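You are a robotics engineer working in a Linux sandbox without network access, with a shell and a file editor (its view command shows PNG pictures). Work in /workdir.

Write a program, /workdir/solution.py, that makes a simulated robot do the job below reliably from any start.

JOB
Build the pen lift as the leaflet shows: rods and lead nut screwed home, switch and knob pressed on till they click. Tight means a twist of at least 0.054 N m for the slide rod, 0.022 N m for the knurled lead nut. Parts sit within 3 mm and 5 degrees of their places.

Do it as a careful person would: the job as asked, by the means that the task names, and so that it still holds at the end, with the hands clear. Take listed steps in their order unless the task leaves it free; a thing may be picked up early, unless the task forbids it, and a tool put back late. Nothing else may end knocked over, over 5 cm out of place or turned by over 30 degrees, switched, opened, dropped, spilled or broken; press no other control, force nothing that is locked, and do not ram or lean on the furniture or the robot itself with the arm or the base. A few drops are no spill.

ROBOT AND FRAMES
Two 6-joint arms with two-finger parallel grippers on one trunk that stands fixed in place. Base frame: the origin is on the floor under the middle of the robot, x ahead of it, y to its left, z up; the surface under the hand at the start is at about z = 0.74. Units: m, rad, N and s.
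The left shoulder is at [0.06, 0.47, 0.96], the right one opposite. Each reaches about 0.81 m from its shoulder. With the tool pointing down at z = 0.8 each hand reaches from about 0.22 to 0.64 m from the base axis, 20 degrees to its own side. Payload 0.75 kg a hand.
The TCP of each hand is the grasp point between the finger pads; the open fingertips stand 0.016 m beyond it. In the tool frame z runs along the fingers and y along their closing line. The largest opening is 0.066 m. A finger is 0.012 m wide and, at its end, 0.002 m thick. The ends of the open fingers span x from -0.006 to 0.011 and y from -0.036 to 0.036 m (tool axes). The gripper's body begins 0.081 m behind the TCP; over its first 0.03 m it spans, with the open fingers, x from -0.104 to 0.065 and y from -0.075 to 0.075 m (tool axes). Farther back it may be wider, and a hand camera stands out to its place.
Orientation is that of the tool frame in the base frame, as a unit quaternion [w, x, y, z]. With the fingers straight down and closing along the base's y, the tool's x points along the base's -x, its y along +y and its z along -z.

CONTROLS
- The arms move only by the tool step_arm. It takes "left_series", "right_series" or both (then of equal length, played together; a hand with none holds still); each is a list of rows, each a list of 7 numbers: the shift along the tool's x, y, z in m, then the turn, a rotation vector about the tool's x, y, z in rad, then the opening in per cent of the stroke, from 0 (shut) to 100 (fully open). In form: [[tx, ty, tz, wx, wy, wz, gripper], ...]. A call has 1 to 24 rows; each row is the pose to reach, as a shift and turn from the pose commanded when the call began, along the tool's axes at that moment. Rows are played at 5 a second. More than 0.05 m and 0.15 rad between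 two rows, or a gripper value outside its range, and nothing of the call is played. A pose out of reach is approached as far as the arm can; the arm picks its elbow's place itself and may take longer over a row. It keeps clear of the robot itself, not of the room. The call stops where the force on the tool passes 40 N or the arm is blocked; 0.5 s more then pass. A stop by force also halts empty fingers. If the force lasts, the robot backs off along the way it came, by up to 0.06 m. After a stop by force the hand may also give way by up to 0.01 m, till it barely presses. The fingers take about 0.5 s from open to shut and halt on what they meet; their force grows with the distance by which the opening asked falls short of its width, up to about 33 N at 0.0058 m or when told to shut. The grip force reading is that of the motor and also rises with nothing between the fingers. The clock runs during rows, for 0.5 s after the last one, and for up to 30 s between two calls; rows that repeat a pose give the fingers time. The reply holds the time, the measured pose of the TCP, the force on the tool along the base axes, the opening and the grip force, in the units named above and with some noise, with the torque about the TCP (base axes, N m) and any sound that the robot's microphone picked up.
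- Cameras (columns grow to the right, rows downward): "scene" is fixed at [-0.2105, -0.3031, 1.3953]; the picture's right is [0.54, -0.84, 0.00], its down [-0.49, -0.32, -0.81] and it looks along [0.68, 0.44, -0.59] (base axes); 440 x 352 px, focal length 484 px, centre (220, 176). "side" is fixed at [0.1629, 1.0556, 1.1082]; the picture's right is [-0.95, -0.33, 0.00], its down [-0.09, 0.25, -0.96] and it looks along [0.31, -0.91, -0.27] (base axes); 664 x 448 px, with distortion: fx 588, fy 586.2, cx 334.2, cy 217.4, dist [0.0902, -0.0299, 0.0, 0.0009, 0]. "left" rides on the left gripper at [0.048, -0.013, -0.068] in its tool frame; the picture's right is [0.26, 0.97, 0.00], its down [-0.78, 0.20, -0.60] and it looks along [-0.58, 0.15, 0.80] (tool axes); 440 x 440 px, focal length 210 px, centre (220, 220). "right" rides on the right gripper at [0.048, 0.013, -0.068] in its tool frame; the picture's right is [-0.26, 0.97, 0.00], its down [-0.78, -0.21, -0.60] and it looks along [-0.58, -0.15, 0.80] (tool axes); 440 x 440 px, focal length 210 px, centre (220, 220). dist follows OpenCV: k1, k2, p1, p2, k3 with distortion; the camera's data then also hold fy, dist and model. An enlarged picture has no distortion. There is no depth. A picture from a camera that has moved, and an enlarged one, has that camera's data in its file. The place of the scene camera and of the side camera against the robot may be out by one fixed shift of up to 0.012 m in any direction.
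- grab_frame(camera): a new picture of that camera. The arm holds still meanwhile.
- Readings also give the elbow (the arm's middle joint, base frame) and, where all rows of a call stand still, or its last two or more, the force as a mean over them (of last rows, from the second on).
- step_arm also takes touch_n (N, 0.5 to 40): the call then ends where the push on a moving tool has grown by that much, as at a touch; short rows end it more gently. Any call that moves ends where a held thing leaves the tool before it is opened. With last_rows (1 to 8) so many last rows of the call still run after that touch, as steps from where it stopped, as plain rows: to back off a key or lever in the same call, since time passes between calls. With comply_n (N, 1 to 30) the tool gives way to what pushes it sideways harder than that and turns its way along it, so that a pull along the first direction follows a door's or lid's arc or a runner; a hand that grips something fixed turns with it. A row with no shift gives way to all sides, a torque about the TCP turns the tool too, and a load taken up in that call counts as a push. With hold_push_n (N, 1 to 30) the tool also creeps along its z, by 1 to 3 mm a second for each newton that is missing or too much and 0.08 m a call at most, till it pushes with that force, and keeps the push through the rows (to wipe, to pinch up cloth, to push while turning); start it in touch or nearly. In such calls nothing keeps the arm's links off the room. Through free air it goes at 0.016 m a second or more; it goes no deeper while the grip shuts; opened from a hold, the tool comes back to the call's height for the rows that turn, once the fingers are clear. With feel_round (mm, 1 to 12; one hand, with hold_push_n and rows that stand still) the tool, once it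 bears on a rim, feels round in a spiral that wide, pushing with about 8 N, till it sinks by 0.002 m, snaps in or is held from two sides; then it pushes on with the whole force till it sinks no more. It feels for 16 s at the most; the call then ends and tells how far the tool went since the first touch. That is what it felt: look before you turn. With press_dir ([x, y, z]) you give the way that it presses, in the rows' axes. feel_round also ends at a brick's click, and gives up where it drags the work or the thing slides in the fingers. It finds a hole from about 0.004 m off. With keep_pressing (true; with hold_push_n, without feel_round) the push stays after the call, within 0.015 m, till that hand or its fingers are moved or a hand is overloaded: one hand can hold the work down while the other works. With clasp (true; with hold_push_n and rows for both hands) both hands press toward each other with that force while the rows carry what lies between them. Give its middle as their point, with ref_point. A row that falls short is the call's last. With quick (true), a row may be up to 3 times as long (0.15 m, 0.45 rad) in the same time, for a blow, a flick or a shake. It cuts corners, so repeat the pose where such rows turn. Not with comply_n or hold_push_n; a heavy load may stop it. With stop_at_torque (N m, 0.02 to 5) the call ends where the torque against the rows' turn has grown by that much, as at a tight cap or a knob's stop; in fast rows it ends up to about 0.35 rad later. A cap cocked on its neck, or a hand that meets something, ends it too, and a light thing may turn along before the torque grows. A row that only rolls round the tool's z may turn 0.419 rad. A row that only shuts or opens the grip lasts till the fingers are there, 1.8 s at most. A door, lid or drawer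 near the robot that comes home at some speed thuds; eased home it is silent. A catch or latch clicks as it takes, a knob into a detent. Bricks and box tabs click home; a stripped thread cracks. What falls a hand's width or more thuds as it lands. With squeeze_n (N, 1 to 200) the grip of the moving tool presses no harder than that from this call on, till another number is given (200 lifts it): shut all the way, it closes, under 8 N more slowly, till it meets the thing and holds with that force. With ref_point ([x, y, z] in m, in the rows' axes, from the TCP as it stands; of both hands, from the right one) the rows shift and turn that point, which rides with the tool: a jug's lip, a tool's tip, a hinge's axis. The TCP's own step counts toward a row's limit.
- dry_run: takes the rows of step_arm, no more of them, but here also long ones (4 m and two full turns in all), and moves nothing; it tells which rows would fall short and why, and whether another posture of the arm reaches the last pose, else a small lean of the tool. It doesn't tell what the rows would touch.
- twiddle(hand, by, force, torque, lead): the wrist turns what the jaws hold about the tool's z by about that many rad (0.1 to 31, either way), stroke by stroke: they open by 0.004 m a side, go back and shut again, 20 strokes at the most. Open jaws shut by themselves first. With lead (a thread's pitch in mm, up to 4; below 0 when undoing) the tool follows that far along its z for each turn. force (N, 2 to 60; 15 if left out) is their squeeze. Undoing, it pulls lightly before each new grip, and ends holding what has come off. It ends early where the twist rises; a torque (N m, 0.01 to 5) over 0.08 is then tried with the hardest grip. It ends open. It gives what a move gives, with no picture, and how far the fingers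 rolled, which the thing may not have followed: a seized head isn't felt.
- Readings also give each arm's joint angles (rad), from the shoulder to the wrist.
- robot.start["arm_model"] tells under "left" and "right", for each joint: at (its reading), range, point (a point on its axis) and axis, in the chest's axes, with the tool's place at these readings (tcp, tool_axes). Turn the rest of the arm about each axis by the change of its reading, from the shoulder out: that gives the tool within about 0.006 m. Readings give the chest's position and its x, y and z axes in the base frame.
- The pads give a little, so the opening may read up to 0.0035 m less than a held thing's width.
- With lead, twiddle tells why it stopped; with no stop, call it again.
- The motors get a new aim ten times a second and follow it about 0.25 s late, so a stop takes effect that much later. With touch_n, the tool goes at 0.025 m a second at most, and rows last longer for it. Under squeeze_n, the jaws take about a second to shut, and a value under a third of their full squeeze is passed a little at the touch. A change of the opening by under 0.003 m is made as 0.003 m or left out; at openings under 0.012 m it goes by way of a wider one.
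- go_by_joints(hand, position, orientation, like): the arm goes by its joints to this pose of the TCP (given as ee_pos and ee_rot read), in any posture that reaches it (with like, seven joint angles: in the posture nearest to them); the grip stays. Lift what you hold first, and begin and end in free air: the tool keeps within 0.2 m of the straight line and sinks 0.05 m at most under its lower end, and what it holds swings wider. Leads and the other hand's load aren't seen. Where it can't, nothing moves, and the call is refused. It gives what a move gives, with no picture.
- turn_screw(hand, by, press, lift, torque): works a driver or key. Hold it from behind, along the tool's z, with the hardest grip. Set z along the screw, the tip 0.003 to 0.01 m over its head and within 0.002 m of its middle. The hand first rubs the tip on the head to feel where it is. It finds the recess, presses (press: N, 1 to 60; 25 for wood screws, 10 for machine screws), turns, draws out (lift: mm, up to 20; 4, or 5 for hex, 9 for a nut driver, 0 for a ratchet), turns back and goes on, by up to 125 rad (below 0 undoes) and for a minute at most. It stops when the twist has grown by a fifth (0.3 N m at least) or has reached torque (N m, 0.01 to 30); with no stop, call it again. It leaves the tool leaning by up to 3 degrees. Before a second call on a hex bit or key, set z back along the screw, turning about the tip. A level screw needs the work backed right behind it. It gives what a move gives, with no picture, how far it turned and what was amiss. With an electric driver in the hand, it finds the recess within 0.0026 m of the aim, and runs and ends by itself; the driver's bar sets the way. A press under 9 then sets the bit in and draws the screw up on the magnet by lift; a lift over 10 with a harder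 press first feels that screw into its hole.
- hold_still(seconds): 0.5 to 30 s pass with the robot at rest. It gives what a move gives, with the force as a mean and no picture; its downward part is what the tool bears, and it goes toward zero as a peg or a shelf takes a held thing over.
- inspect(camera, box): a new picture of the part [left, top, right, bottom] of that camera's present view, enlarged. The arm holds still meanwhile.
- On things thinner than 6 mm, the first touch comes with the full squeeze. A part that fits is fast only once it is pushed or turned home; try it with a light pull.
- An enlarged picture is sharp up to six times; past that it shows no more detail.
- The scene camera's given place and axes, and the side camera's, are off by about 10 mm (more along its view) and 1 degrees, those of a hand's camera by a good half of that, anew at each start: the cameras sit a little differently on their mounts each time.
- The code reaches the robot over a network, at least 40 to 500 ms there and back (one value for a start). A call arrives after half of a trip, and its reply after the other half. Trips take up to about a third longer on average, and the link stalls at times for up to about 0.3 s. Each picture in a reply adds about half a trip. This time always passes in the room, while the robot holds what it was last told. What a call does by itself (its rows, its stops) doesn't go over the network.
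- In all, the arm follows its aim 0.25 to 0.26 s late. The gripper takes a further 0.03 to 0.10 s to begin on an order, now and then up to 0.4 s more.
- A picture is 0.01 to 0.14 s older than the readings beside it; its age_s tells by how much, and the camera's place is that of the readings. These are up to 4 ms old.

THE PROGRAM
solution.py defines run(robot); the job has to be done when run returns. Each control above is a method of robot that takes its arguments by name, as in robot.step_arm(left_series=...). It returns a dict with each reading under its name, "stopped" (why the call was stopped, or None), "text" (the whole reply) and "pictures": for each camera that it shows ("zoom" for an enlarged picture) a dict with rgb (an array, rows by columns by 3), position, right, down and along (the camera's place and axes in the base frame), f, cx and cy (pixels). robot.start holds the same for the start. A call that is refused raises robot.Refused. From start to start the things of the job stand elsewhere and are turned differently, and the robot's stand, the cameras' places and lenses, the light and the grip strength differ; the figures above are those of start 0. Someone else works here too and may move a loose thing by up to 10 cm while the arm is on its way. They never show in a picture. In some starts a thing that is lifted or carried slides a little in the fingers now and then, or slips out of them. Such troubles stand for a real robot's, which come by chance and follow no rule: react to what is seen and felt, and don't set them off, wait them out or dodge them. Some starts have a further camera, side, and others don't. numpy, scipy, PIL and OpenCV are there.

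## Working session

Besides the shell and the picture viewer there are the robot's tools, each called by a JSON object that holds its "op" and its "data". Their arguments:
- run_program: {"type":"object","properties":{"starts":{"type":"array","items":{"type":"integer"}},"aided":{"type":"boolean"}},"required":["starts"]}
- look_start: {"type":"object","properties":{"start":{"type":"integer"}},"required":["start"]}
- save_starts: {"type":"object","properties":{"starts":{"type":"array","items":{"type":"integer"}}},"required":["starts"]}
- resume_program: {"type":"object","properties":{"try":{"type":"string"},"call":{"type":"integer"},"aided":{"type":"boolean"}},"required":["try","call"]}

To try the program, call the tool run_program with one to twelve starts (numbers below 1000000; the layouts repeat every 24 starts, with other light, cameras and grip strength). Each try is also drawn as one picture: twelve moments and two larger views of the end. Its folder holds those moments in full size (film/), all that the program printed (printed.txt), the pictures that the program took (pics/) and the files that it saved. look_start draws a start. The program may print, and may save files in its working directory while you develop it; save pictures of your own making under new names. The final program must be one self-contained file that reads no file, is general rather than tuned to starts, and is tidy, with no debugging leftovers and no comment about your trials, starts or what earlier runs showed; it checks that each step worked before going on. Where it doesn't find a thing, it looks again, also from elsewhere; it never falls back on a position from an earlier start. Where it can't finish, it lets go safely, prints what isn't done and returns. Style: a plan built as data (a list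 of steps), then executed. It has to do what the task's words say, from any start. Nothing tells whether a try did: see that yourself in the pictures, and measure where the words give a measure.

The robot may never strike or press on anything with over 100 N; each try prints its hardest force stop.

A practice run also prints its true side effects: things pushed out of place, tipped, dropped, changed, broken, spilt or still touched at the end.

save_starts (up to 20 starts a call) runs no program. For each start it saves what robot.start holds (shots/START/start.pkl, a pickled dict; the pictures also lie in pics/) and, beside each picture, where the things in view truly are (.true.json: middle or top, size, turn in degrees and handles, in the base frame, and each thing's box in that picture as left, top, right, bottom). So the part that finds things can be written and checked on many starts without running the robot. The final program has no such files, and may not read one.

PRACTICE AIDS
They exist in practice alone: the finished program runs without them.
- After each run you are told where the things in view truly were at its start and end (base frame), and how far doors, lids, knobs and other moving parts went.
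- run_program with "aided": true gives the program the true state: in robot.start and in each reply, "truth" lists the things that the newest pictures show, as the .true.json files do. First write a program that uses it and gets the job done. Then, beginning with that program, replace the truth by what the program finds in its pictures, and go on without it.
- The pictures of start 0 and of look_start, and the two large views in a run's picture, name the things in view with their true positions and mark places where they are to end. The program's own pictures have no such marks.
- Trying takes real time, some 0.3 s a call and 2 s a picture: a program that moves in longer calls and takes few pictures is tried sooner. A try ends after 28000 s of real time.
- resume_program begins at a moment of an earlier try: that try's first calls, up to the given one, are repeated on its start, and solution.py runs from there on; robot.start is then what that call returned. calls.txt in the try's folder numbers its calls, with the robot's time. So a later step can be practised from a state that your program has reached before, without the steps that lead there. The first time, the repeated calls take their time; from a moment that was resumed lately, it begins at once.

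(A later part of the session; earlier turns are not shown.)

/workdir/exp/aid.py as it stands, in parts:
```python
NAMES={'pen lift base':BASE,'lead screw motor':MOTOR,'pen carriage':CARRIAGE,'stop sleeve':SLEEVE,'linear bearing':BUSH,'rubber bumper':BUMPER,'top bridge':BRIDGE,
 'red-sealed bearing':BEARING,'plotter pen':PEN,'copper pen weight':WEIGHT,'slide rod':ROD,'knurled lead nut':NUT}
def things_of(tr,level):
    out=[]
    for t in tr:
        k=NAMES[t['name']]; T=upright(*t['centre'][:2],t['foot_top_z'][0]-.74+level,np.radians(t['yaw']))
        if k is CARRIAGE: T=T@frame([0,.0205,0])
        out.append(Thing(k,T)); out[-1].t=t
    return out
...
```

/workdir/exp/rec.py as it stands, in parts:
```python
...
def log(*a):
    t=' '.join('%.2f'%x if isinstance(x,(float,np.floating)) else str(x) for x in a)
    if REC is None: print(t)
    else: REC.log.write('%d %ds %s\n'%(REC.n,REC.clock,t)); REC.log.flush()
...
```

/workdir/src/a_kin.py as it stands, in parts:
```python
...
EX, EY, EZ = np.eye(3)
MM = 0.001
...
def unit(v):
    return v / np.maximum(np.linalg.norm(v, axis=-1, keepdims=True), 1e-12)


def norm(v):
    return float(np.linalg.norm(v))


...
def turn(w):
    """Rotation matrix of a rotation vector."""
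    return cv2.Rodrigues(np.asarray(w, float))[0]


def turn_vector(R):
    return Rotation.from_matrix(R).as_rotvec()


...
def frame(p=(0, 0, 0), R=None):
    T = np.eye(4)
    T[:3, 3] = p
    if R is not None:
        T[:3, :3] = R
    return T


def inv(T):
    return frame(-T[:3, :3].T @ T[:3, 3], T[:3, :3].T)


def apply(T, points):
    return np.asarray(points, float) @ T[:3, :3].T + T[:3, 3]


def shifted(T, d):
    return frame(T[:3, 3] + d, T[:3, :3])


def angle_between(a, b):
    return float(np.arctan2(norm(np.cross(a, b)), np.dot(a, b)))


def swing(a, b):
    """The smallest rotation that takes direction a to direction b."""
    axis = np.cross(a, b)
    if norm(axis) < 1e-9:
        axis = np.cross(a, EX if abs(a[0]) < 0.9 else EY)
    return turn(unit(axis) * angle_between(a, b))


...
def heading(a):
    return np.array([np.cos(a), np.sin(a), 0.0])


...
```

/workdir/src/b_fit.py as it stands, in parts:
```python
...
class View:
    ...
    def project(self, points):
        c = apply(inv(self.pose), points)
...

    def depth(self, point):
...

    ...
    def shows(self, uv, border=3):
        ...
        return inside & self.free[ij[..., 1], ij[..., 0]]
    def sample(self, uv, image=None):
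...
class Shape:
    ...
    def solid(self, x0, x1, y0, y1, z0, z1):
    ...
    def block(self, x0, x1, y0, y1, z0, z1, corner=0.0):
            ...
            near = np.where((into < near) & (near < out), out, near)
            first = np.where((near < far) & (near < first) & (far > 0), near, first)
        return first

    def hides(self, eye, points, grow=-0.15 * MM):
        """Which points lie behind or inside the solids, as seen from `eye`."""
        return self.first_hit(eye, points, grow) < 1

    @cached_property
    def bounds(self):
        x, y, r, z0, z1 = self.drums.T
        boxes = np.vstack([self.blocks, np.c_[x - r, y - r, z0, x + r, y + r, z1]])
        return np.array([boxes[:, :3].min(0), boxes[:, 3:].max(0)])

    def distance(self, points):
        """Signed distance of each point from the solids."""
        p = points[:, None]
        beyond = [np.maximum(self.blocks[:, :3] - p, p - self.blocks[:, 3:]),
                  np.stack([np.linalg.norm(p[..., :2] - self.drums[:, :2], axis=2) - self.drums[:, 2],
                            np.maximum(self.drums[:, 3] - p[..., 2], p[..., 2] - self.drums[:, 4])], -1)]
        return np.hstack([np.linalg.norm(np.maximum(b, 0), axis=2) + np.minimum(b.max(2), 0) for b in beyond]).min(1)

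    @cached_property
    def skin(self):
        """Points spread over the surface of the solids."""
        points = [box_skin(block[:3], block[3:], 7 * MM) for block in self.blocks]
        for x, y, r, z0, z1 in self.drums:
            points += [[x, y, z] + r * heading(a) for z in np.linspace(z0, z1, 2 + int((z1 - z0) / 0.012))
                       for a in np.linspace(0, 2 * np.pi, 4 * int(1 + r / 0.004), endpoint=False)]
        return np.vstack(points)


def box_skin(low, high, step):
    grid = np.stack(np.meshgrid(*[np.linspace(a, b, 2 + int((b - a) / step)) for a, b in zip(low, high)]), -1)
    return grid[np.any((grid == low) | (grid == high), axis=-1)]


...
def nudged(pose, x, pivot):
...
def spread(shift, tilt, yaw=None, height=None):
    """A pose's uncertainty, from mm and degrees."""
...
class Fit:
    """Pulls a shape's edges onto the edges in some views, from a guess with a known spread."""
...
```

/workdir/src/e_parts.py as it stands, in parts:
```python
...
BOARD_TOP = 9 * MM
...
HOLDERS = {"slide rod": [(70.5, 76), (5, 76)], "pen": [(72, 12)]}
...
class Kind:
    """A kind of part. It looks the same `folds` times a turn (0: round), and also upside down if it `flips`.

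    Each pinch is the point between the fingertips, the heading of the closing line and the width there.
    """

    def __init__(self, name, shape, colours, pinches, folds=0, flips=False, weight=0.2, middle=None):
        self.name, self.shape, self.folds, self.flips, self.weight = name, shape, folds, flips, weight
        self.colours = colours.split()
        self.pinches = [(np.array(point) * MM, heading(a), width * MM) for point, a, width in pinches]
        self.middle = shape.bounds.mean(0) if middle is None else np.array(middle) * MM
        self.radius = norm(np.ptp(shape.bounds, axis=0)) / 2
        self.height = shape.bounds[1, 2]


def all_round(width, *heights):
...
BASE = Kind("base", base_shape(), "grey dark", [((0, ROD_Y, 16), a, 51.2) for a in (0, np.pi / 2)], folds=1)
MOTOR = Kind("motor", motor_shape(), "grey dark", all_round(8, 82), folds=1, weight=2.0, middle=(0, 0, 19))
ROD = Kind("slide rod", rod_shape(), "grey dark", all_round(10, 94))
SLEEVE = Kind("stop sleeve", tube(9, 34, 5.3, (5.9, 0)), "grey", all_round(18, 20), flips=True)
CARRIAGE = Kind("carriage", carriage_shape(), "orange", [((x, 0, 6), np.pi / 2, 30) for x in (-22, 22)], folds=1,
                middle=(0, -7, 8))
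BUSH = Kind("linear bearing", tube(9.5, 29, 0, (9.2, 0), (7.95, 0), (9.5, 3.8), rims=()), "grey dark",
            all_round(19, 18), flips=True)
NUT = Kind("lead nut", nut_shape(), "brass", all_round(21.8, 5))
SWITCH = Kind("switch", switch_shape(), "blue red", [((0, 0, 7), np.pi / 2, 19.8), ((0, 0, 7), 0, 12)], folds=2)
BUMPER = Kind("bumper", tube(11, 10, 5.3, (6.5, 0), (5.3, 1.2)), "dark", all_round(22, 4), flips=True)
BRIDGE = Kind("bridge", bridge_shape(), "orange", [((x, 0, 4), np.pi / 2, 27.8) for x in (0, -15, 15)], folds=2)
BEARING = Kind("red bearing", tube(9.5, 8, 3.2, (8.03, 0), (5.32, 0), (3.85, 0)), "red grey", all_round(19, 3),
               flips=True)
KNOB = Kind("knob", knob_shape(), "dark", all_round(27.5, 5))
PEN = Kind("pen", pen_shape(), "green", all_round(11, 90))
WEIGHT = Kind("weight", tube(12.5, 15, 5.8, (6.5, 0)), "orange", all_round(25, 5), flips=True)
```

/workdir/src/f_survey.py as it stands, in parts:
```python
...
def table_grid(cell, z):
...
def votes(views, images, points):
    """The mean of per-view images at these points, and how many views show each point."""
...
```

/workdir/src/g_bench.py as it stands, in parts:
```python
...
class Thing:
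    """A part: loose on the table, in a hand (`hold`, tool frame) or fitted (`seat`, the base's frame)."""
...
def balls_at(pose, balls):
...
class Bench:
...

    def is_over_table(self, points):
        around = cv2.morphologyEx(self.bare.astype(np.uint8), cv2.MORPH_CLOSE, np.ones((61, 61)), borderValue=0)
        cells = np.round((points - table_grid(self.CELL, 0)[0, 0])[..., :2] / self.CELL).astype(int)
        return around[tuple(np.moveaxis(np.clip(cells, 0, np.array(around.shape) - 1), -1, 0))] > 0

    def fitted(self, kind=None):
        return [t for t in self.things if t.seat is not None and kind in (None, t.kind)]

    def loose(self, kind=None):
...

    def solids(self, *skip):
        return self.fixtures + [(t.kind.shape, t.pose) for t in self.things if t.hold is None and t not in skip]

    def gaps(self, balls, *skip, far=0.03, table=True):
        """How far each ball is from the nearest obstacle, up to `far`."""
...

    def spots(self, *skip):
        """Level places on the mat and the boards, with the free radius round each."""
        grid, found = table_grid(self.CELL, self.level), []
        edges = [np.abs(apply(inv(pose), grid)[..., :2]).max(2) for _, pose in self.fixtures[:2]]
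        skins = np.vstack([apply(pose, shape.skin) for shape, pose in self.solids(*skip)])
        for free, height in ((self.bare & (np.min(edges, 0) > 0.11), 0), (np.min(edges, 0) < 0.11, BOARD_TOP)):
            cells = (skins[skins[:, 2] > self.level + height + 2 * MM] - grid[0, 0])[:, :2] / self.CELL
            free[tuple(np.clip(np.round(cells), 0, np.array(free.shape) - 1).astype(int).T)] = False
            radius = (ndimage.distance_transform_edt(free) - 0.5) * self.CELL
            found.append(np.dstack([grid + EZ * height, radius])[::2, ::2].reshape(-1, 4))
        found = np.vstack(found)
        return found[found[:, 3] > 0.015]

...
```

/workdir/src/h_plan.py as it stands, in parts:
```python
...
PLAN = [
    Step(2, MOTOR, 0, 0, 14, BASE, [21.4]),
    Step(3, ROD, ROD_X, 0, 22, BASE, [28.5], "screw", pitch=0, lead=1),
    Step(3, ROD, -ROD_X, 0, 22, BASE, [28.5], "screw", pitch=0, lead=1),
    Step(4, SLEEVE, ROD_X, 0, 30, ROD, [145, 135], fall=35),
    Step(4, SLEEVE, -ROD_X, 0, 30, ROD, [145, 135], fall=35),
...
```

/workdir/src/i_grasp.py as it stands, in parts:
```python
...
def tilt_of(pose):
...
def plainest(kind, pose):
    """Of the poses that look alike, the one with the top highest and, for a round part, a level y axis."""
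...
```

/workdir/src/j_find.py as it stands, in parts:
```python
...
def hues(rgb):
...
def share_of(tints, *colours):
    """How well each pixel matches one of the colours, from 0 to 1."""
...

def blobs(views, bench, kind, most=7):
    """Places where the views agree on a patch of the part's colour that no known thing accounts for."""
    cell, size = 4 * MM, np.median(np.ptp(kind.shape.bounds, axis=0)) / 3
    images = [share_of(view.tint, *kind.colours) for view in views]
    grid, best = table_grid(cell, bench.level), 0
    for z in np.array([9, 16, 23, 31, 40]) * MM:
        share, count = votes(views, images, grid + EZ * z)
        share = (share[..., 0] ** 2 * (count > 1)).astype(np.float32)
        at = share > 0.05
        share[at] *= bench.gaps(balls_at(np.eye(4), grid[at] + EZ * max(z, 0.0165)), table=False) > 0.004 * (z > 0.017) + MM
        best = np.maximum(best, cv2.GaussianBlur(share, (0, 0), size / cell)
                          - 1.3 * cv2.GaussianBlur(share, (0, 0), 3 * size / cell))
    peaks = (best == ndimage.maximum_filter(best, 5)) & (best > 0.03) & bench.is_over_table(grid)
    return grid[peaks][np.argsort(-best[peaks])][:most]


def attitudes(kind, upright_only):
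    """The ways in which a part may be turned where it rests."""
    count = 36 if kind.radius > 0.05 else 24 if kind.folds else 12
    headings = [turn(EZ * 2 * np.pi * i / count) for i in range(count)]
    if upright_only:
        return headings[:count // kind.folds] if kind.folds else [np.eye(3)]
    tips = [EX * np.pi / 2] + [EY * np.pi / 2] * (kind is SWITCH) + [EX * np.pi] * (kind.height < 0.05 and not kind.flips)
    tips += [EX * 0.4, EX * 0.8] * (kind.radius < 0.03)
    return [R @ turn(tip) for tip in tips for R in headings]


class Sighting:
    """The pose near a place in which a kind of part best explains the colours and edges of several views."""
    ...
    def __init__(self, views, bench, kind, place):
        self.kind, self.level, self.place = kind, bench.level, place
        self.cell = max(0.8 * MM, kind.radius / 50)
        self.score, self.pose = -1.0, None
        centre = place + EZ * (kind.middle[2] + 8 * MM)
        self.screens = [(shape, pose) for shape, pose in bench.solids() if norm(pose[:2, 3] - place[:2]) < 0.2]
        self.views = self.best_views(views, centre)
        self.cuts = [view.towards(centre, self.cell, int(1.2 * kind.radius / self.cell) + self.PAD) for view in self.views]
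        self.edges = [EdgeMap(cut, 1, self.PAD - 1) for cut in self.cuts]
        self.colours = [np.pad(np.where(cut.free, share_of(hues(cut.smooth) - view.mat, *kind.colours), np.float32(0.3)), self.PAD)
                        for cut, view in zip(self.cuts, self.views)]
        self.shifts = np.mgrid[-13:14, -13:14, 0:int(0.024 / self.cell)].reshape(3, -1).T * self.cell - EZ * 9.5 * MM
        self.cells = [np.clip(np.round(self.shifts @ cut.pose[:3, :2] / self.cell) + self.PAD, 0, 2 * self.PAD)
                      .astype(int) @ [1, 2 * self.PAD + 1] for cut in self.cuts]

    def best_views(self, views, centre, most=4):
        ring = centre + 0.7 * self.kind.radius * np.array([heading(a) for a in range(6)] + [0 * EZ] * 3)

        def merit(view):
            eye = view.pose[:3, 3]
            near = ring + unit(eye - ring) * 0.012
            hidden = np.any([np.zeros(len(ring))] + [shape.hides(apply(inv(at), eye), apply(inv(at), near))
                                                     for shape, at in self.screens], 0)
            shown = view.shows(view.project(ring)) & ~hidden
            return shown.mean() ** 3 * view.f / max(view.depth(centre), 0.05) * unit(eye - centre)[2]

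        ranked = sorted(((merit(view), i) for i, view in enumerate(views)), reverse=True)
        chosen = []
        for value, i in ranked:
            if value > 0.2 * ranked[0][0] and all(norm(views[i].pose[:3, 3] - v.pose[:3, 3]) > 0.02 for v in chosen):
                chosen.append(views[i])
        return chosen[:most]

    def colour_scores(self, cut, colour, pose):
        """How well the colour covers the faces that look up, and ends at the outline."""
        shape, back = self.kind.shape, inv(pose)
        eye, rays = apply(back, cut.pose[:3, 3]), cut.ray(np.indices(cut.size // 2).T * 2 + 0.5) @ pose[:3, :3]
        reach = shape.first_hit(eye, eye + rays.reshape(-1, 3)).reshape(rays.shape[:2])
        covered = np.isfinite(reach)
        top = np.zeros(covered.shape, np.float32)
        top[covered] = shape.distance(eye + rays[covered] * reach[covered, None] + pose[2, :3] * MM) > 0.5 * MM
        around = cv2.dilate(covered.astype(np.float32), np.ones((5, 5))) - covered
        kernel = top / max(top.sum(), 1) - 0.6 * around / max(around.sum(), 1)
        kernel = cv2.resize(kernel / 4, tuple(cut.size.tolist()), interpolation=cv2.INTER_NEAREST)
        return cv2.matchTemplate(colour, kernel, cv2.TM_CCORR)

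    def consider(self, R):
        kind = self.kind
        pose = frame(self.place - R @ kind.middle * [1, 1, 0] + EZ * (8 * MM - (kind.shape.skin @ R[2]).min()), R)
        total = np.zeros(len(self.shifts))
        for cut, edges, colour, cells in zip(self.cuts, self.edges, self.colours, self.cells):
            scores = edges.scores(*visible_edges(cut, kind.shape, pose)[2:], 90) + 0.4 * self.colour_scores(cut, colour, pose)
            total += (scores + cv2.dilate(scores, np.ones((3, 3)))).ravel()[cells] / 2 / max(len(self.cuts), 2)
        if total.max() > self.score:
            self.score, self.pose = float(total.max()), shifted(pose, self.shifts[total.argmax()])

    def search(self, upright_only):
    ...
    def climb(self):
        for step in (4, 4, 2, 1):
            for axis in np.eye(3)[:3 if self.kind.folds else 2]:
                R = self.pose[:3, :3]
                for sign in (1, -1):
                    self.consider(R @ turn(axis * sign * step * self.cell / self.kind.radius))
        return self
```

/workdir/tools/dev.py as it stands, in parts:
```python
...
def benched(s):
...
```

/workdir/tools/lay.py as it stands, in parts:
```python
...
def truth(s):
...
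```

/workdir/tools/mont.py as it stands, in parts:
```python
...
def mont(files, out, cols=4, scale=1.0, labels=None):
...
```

```bash
cd /workdir; python3 - <<'EOF'
p='/workdir/src/g_bench.py'; s=open(p).read()
a=s.index('    def is_over_table'); b=s.index('    def fitted')
s=s[:a]+s[b:]
s=s.replace('''    def spots(self, *skip):''','''    def off_boards(self, points):
        """How far points lie beyond the edges of the boards; below zero over one."""
        return np.min([np.abs(apply(inv(pose), points)[..., :2]).max(-1) for _, pose in self.fixtures[:2]], 0) - 0.11

    def levels_near(self, point, radius):
        off = self.off_boards(point)
        return [self.level] * bool(off > -radius) + [self.level + BOARD_TOP] * bool(off <= radius)

    def spots(self, *skip):''')
s=s.replace('''        edges = [np.abs(apply(inv(pose), grid)[..., :2]).max(2) for _, pose in self.fixtures[:2]]
''','''        off = self.off_boards(grid)
''').replace("((self.bare & (np.min(edges, 0) > 0.11), 0), (np.min(edges, 0) < 0.11, BOARD_TOP))","((self.bare & (off > 0), 0), (off < 0, BOARD_TOP))")
open(p,'w').write(s)

p='/workdir/src/b_fit.py'; s=open(p).read()
a=s.index('    @cached_property\n    def skin'); b=s.index('def box_skin')
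s=s[:a]+'''    @cached_property
    def skins(self):
        """Points spread over the surface of each solid."""
        skins = [box_skin(block[:3], block[3:], 7 * MM) for block in self.blocks]
        for x, y, r, z0, z1 in self.drums:
            skins.append(np.array([[x, y, z] + r * heading(a) for z in np.linspace(z0, z1, 2 + int((z1 - z0) / 0.012))
                                   for a in np.linspace(0, 2 * np.pi, 4 * int(1 + r / 0.004), endpoint=False)]))
        return skins

    @cached_property
    def skin(self):
        return np.vstack(self.skins)


'''+s[b:]
open(p,'w').write(s)

p='/workdir/src/e_parts.py'; s=open(p).read()
s=s.replace("weight=0.2, middle=None):","weight=0.2, middle=None, seal=None):").replace("        self.colours = colours.split()\n","        self.colours, self.seal = colours.split(), seal\n")
s=s.replace('''    Each pinch is''','''    Its `colours` are those of the faces that look up; a bearing's ends have a `seal` of another colour.
    Each pinch is''')
s=s.replace('''rims=()), "grey dark",
            all_round(19, 18), flips=True)''','''rims=()), "grey",
            all_round(19, 18), flips=True, seal="dark")''').replace('''"red grey", all_round(19, 3),
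               flips=True)''','''"grey", all_round(19, 3),
               flips=True, seal="red")''')
open(p,'w').write(s)

p='/workdir/src/j_find.py'; s=open(p).read()
a=s.index('def blobs'); b=s.index('def attitudes')
s=s[:a]+'''def unexplained(view, bench, colours):
    """The share of these colours in a view, but for the known things that have them."""
    total = 0
    for colour in colours:
        share = share_of(view.tint, colour)
        (holders, board), _, (sheet, leaflet) = bench.fixtures
        known = [(sheet.points, leaflet)] + [(skin, board) for skin in holders.skins[1:4] if colour in ("grey", "dark")]
        known += [(skin, t.pose) for t in bench.things if t.hold is None and colour in (*t.kind.colours, t.kind.seal)
                  for skin in t.kind.shape.skins[t.kind is BASE and colour == "dark":]]
        for skin, pose in known:
            points = apply(pose, skin)
            uv = view.project(points[view.depth(points) > 0.02])
            if len(uv):
                hull = cv2.convexHull(uv.round().astype(np.int32))
                cv2.polylines(cv2.fillConvexPoly(share, hull, 0), [hull], True, 0, int(view.f / 100))
        total = np.maximum(total, share)
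    return cv2.morphologyEx(total, cv2.MORPH_OPEN, np.ones((3, 3)))


def blobs(views, bench, kind, most=8):
    """Places where the views agree on a patch of a part's colours and size."""
    images = [unexplained(view, bench, kind.colours + [kind.seal] * bool(kind.seal)) for view in views]
    grid, best = table_grid(bench.CELL, bench.level), 0
    size = np.median(np.ptp(kind.shape.bounds, axis=0)) / bench.CELL
    for z in np.array([9, 16, 23, 31, 40]) * MM:
        share, count = votes(views, images, grid + EZ * z)
        share = (share[..., 0] ** 2 * (count > 1)).astype(np.float32)
        share = cv2.morphologyEx(share, cv2.MORPH_TOPHAT, np.ones((int(size) + 3,) * 2))
        best = np.maximum(best, cv2.GaussianBlur(share, (0, 0), size / 3) - 2 * cv2.GaussianBlur(share, (0, 0), 1.5 * size))
    on_mat = np.outer(bench.bare.mean(1) > 0.2, bench.bare.mean(0) > 0.1)
    peaks = (best == ndimage.maximum_filter(best, 5)) & (best > 0.02) & on_mat
    return grid[peaks][np.argsort(-best[peaks])][:most]


'''+s[b:]
a=s.index('        self.colours = [np.pad'); b=s.index('        self.cells =')
s=s[:a]+'''        paints = [kind.colours] + [[kind.seal]] * bool(kind.seal)
        self.colours = [[np.pad(np.where(cut.free, share_of(hues(cut.smooth) - view.mat, *paint), np.float32(0.3)), self.PAD)
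                         for paint in paints] for cut, view in zip(self.cuts, self.views)]
        self.levels = bench.levels_near(place, kind.radius)
        heights = np.arange(self.levels[0] - 2 * MM, bench.level + 24 * MM, MM)
        across = np.arange(-13, 14) * self.cell
        self.shifts = np.stack(np.meshgrid(across, across, heights - bench.level - 8 * MM), -1).reshape(-1, 3)
        afloat = np.abs(self.shifts[:, 2:] + bench.level + 8 * MM - self.levels).min(1)
        self.prior = -0.06 * np.clip(afloat / (2 * MM) - 0.75, 0, 1)
'''+s[a and b:]
a=s.index('        top = np.zeros(covered'); b=s.index('    def consider')
s=s[:a]+'''        hits = eye + rays[covered] * reach[covered, None]
        up = shape.distance(hits + pose[2, :3] * MM) > 0.5 * MM
        paint = np.full(covered.shape, -1)
        paint[covered] = np.where(up, bool(self.kind.seal) & (np.hypot(*hits.T[:2]) < 8 * MM), -1)
        filled = ndimage.binary_fill_holes(covered).astype(np.float32)
        around = cv2.dilate(filled, np.ones((5, 5))) - filled
        total = 0
        for index, colour in enumerate(colours):
            kernel = np.float32((paint == index) / max(up.sum(), 1) - 0.6 * around / max(around.sum(), 1))
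            kernel = cv2.resize(kernel / 4, tuple(cut.size.tolist()), interpolation=cv2.INTER_NEAREST)
            total = total + cv2.matchTemplate(colour, kernel, cv2.TM_CCORR)
        return total

'''+s[b:]
s=s.replace("def colour_scores(self, cut, colour, pose)","def colour_scores(self, cut, colours, pose)").replace("        total = np.zeros(len(self.shifts))\n","        total = self.prior.copy()\n")
open(p,'w').write(s)
EOF
export OMP_NUM_THREADS=1; python3 tools/t_find.py 0 18 | cut -c1-170
```

```text
== 0
base 0.8 2.3 1.06/4 z-1:*3 | 0.14/1 z1:lead5 | 0.52/4 z1 | 0.13/4 z0
motor 0.8 4.5 0.50/1 z-1:*2 | 0.25/4 z-1 | 0.21/4 z-1 | 0.25/3 z1 | 0.42/3 z9:stop15 | 0.42/4 z-1 | 0.24/4 z9:rubb15 | 0.26/3 z1:line17
carriage 0.7 1.8 1.17/4 z9:*3 | 0.73/4 z10:top 19 | 0.27/4 z8:copp13
bridge 0.7 0.8 0.64/4 z9 | 0.70/4 z10 | 0.38/4 z1:copp4
stop sleeve 0.8 0.2 0.28/4 z-1 | 0.21/1 z1 | 1.11/3 z9:*2 | 0.36/3 z-1 | 0.47/3 z0 | 0.16/1 z-1 | 0.93/3 z9:*2 | 0.28/4 z-1
linear bearing 0.9 0.3 0.43/4 z-2 | 0.73/3 z17:stop2 | 0.03/4 z-1 | 0.87/3 z-1:*2 | 0.95/4 z10:*1 | 0.08/1 z-1 | 0.66/3 z17:stop3 | 0.52/4 z8:rubb2
lead nut 0.8 0.0 1.04/4 z0:*2 | 0.45/2 z0
switch 0.8 0.6 0.93/4 z-1 | 0.28/3 z-1 | 0.48/3 z-1 | 0.50/3 z-1 | 0.41/4 z1 | 0.46/2 z0 | 0.37/2 z0 | 0.35/2 z1
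bumper 0.7 0.2 0.71/4 z1 | 1.20/4 z9:*1 | 1.06/4 z9:*2 | 0.60/4 z24:line2 | 0.25/3 z-1 | 0.63/4 z20:line2 | 0.22/2 z1 | 0.31/3 z1
red bearing 0.7 0.2 0.00/4 z0 | 0.46/3 z21:stop11 | 0.09/3 z1 | 0.15/3 z1 | 0.09/1 z-1 | 0.14/3 z-1 | 0.54/2 z8:stop4 | 0.99/4 z11:*2
knob 0.7 0.2 1.04/4 z-1 | 0.80/4 z8:rubb2 | 0.73/4 z8:rubb2 | 0.35/2 z1 | 0.24/3 z-1 | 0.48/4 z10:line1 | 0.36/3 z0 | 0.44/4 z1:line2
weight 0.7 0.1 0.57/4 z9 | 1.13/4 z-1:*2
== 18
base 0.8 2.7 1.07/4 z-1:*4 | 0.36/3 z-1 | 0.45/3 z0 | 0.46/4 z0
motor 0.9 4.8 0.98/3 z8:*6 | 0.27/2 z1 | 0.38/4 z-1 | 0.38/4 z-1 | 0.46/3 z1 | 0.26/4 z-1 | 0.27/4 z1 | 0.31/4 z1
carriage 0.7 1.1 1.13/3 z8:*5 | 0.76/4 z8:top 18
bridge 0.7 0.8 0.68/4 z10 | 0.67/4 z8 | 0.42/4 z1:copp5
stop sleeve 0.8 0.1 0.31/4 z-1 | 0.32/3 z0 | 0.21/1 z-1 | 0.16/1 z1 | 0.23/1 z0 | 0.28/4 z-1 | 0.39/4 z1 | 0.49/3 z0
linear bearing 0.8 0.2 0.54/4 z-2 | 0.05/4 z-1 | 0.79/3 z15:stop5 | 0.72/4 z-1:rubb6 | 0.78/3 z2:stop7 | 0.14/3 z17 | 0.87/4 z9:*1 | 0.33/2 z1
lead nut 0.7 0.1 1.00/4 z9:*3 | 0.34/2 z0 | 0.30/2 z-1 | 0.47/2 z0 | 0.54/3 z0 | 0.45/3 z1 | 0.35/2 z-1 | 0.49/2 z1
switch 0.8 0.7 0.49/2 z-2 | 0.37/2 z1 | 0.67/4 z-1 | 0.44/3 z-1 | 0.42/4 z0 | 0.39/2 z1 | 0.36/3 z-1 | 0.43/3 z-1
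bumper 0.8 0.2 0.69/4 z1 | 0.97/4 z1:*4 | 1.20/4 z10:*2 | 0.24/4 z1 | 0.47/4 z20:line2 | 0.50/4 z24:line1 | 0.63/3 z24:stop7 | 0.49/3 z22:stop8
red bearing 0.8 0.1 0.04/4 z-1 | 0.08/3 z-1 | 0.09/2 z1 | 0.07/1 z-1 | 0.12/2 z24 | 0.09/4 z0 | 0.01/4 z-1 | 0.93/4 z11:*2
knob 0.7 0.2 1.12/4 z1 | 0.85/4 z0:rubb4 | 0.77/4 z8:rubb2 | 0.29/3 z1 | 0.32/4 z1:line6 | 0.37/4 z10:line1 | 0.11/4 z24 | 0.16/3 z22
weight 0.7 0.1 0.54/4 z8 | 0.98/4 z1:*4
```

```bash
cd /workdir; sed -i 's/^    on_mat = np.outer/    globals()["BEST"] = best  #D\n&/' src/j_find.py; cat > /tmp/a.py <<'EOF'
exec(open('/workdir/tools/dev.py').read())
A,V,b=benched(18); ims=[]
b.things=[t for t in things_of(truth(18),b.level) if t.kind in (BASE,MOTOR,CARRIAGE)]
for k in (SLEEVE,SWITCH,NUT,BUSH):
    C=blobs(V,b,k); print(C[:,:2].round(2).tolist()); im=np.dstack([np.clip(BEST*600,0,255)]*2+[b.bare*80]).astype(np.uint8)[::-1,::-1]
    ims.append(cv2.resize(im,None,fx=2,fy=2))
mont(ims,'view/m.png',2,1)
EOF
python3 /tmp/a.py
```

```text
[[0.2, 0.71], [0.2, 0.57], [0.19, -0.23], [0.54, 0.83], [0.2, 0.32], [0.19, 0.64], [0.19, 0.49], [0.2, 0.02]]
[[0.56, 0.74], [0.5, 0.74], [0.51, -0.19], [0.46, 0.61], [0.54, 0.62], [0.46, 0.71], [0.43, 0.68], [0.52, 0.64]]
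[[0.51, 0.03], [0.82, 0.75], [0.86, 0.71], [0.8, 0.64], [0.71, 0.67], [0.71, 0.64], [0.79, 0.7], [0.75, 0.65]]
[[0.31, -0.22], [0.2, 0.71], [0.4, 0.44], [0.52, -0.01], [0.61, 0.44], [0.2, 0.57], [0.31, -0.15], [0.2, 0.45]]
```

View /workdir/view/m.png

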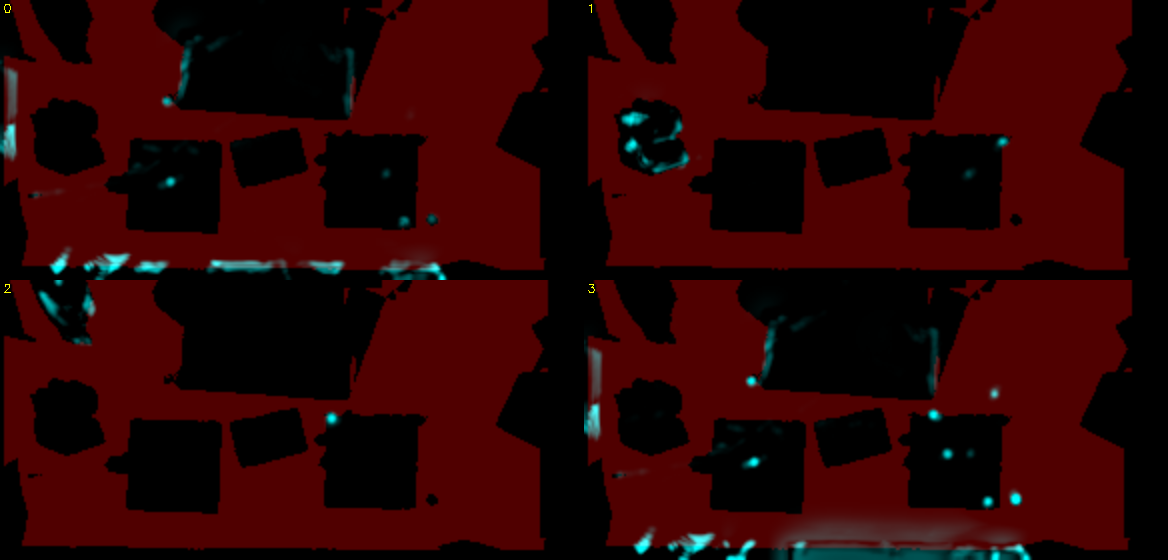

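```bash
cd /workdir; python3 - <<'EOF'
p='/workdir/src/j_find.py'; s=open(p).read()
a=s.index('def blobs'); b=s.index('def attitudes')
s=s[:a]+'''def blobs(views, bench, kind):
    """Places where the views agree on a patch of a part's colours and size, the clearest first."""
    images = [unexplained(view, bench, kind.colours + [kind.seal] * bool(kind.seal)) for view in views]
    grid, best = table_grid(bench.CELL, bench.level), 0
    width = int(np.median(np.ptp(kind.shape.bounds, axis=0)) / bench.CELL)
    blur = 0.55 * np.abs(kind.shape.bounds - kind.middle).min(0).max() / bench.CELL
    for z in np.array([9, 16, 23, 31, 40]) * MM:
        share, count = votes(views, images, grid + EZ * z)
        share = (share[..., 0] ** 2 * (count > 1)).astype(np.float32)
        share = cv2.morphologyEx(share, cv2.MORPH_TOPHAT, np.ones((width + 3,) * 2))
        best = np.maximum(best, cv2.GaussianBlur(share, (0, 0), blur) - cv2.GaussianBlur(share, (0, 0), 3 * blur))
    ground = bench.bare | (bench.gaps(balls_at(frame(EZ * 0.012), grid.reshape(-1, 3)), table=False)
                           < 0.012).reshape(bench.bare.shape)
    ground = cv2.morphologyEx(ground.astype(np.uint8), cv2.MORPH_CLOSE, np.ones((width + 8 | 1,) * 2)) > 0
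    ground &= ndimage.binary_erosion(np.outer(bench.bare.mean(1) > 0.2, bench.bare.mean(0) > 0.1), iterations=4)
    peaks = (best == ndimage.maximum_filter(best, 5)) & (best > 0.02) & ground
    return list(grid[peaks][np.argsort(-best[peaks])][:12 if kind.radius < 0.03 else 4])


'''+s[b:]
s=s.replace('''                    self.consider(R @ turn(axis * sign * step * self.cell / self.kind.radius))
        return self
''','''                    self.consider(R @ turn(axis * sign * step * self.cell / self.kind.radius))
        return self

    def refined(self):
        """The fitted pose; set flat, and down on the mat or board, where it is nearly so."""
        kind = self.kind
        pose = Fit(self.views, kind.shape, self.pose, spread(2, 6), reach=1.5 * self.cell, screens=self.screens).pose
        up = pose[2, :3]
        face = np.round(up / 1.4) if kind.folds or abs(up[2]) > 0.7 else up * [1, 1, 0]
        if angle_between(up, face) * min(kind.radius, 0.06) < 2.5 * MM and face.any():
            pose = nudged(pose, np.r_[0, 0, 0, turn_vector(swing(pose[:3, :3] @ face, EZ))], apply(pose, kind.middle))
        afloat = min((apply(pose, kind.shape.skin)[:, 2].min() - level for level in self.levels), key=abs)
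        return plainest(kind, shifted(pose, -EZ * afloat * (afloat < 2.8 * MM)))


def label_shares(views, pose):
    """For each side of the motor, how sure it is that the label is there (up to 1) or not (down to -1)."""
    shares = []
    for side in range(4):
        face = pose @ frame(R=turn(EZ * side * np.pi / 2))
        middle = apply(face, np.array([[x, -21, z] for x in (-7, 0, 7) for z in (16, 19, 22)]) * MM)
        edge = apply(face, np.array([[x, -21, z] for x in (-15, 15) for z in (16, 19, 22)]) * MM)
        total, weight = 0.0, 0.3
        for view in views:
            pixels = -face[:3, 1] @ unit(view.pose[:3, 3] - middle[4]) * view.f * MM / max(view.depth(middle[4]), 0.05)
            if pixels > 0.25 and view.shows(view.project(edge)).all():
                inner, outer = (np.median(view.sample(view.project(points))[:, 1]) + 3 for points in (middle, edge))
                total += pixels ** 2 * np.clip(np.log(inner) - view.mat[2] + 0.6, -0.3, 0.3) / 0.3
                weight += pixels ** 2
                globals().setdefault("LAB", []).append((side, pixels, np.log(inner) - view.mat[2], np.log(inner / outer)))  #D
        shares.append(total / weight)
    return np.array(shares)


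SEARCH_ORDER = [[BASE], [MOTOR], [CARRIAGE], [BRIDGE], [PEN, ROD],
                [SLEEVE, BUSH, NUT, SWITCH, BUMPER, BEARING, KNOB, WEIGHT]]


def find_parts(views, bench):
    """Adds the missing parts that the views show to the bench; returns the doubtful sightings."""
    def is_open(sighting):
        middle = apply(sighting.pose, sighting.kind.middle)
        return bench.lacks(sighting.kind) and bench.gaps(np.r_[middle, 0][None], table=False)[0] > -MM and all(
            t.kind.shape.distance(apply(inv(t.pose), middle[None]))[0] > 2 * MM for t in bench.loose())

    doubtful = []
    for kinds in SEARCH_ORDER:
        sightings = [Sighting(views, bench, kind, place) for kind in kinds if bench.lacks(kind)
                     for place in [*(bench.holders(kind) - EZ * BOARD_TOP), *blobs(views, bench, kind)]]
        sightings = [sighting.search(upright_only=True) for sighting in sightings if sighting.views]
        for enough in (0.9, 0.72):
            for sighting in sorted(sightings, key=lambda s: -s.score):
                if sighting.score > enough and is_open(sighting):
                    bench.things.append(Thing(sighting.kind, sighting.climb().refined()))
                    bench.things[-1].score = sighting.score, len(sighting.views)  #D
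            sightings = [s for kind in kinds for s in [s for s in sightings if s.kind is kind and is_open(s)][:5]]
            for sighting in sightings if enough == 0.9 else []:
                sighting.search(upright_only=False).climb()
        doubtful += sightings
    return sorted(doubtful, key=lambda s: -s.score)
''').replace("value > 0.2 * ranked[0][0]","value > max(0.12 * ranked[0][0], 60)")
open(p,'w').write(s)
p='/workdir/src/g_bench.py'; s=open(p).read()
s=s.replace('''    def solids(self''','''    def lacks(self, kind):
        return sum(t.kind is kind for t in self.things) < max(1, sum(step.kind is kind for step in PLAN))

    def holders(self, kind):
        places = [[x * MM, y * MM, BOARD_TOP] for x, y in HOLDERS.get(kind.name, [])]
        return apply(self.fixtures[0][1], np.reshape(places, (-1, 3)))

    def solids(self''')
open(p,'w').write(s)
EOF
cat > tools/t_find.py <<'EOF'
exec(open('/workdir/tools/dev.py').read()); cv2.setNumThreads(1)
for s in map(int,sys.argv[1:]):
    A,V,b=benched(s); T=truth(s); t0=time.time(); D=find_parts(V,b); out=[]; t0=time.time()-t0
    for th in b.things:
        k=th.kind; c=apply(th.pose,k.shape.bounds.mean(0)); cand=[t for t in T if NAMES[t['name']] is k]; tilt=np.degrees(tilt_of(th.pose))
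        foot=(apply(th.pose,k.shape.skin)[:,2].min()-b.level)/MM; txt='%s %.2f/%d t%d z%.0f'%(k.name,*th.score,tilt,foot)
        if cand:
            t=min(cand,key=lambda t:norm(c[:2]-t['centre'][:2])); d=norm(c[:2]-t['centre'][:2])/MM
            if d<15: T.remove(t)
            if d>9 or abs(tilt-t['tilt'])>3 or abs(foot-(t['foot_top_z'][0]-.74)/MM)>2.5 or th.score[0]<.85 or t['tilt']>3: out.append(txt+' [d%d t%d z%.0f]'%(d,t['tilt'],(t['foot_top_z'][0]-.74)/MM))
        elif tilt>1 or th.score[0]<.85 or k not in (SWITCH,KNOB): out.append(txt+str(c[:2]))
    miss=[k.name+str([(round(x.score,2),x.place[:2].round(2).tolist()) for x in D if x.kind is k][:2]) for g in SEARCH_ORDER for k in g if b.lacks(k)]
    print(s,'%ds'%t0,' | '.join(out),'MISS' if miss else '',*miss,*[(t['name'],t['centre'][:2],t['tilt']) for t in T],flush=True)
    pickle.dump([(t.kind.name,t.pose) for t in b.things],open(f'view/found{s}.pkl','wb'))
EOF
export OMP_NUM_THREADS=1; (python3 tools/t_find.py $(seq 0 11) > /tmp/f1 2>&1 &  python3 tools/t_find.py $(seq 12 23) > /tmp/f2 2>&1; wait); cat /tmp/f1 /tmp/f2
```

```text
Traceback (most recent call last):
  File "/workdir/tools/t_find.py", line 3, in <module>
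    A,V,b=benched(s); T=truth(s); t0=time.time(); D=find_parts(V,b); out=[]; t0=time.time()-t0
                                                    ~~~~~~~~~~^^^^^
  File "/workdir/src/j_find.py", line 248, in find_parts
    sighting.search(upright_only=False).climb()
    ~~~~~~~~~~~~~~~^^^^^^^^^^^^^^^^^^^^
  File "/workdir/src/j_find.py", line 182, in search
    for R in attitudes(self.kind, upright_only):
             ~~~~~~~~~^^^^^^^^^^^^^^^^^^^^^^^^^
  File "/workdir/src/j_find.py", line 104, in attitudes
    tips = [EX * np.pi / 2] + [EY * np.pi / 2] * (kind is SWITCH) + [EX * np.pi] * (kind.height < 0.05 and not kind.flips)
                                                                    ~~~~~~~~~~~~~^~~~~~~~~~~~~~~~~~~~~~~~~~~~~~~~~~~~~~~~~
TypeError: can't multiply sequence by non-int of type 'numpy.bool'
Traceback (most recent call last):
  File "/workdir/tools/t_find.py", line 3, in <module>
    A,V,b=benched(s); T=truth(s); t0=time.time(); D=find_parts(V,b); out=[]; t0=time.time()-t0
                                                    ~~~~~~~~~~^^^^^
  File "/workdir/src/j_find.py", line 248, in find_parts
    sighting.search(upright_only=False).climb()
    ~~~~~~~~~~~~~~~^^^^^^^^^^^^^^^^^^^^
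  File "/workdir/src/j_find.py", line 182, in search
    for R in attitudes(self.kind, upright_only):
             ~~~~~~~~~^^^^^^^^^^^^^^^^^^^^^^^^^
  File "/workdir/src/j_find.py", line 104, in attitudes
    tips = [EX * np.pi / 2] + [EY * np.pi / 2] * (kind is SWITCH) + [EX * np.pi] * (kind.height < 0.05 and not kind.flips)
                                                                    ~~~~~~~~~~~~~^~~~~~~~~~~~~~~~~~~~~~~~~~~~~~~~~~~~~~~~~
TypeError: can't multiply sequence by non-int of type 'numpy.bool'
```

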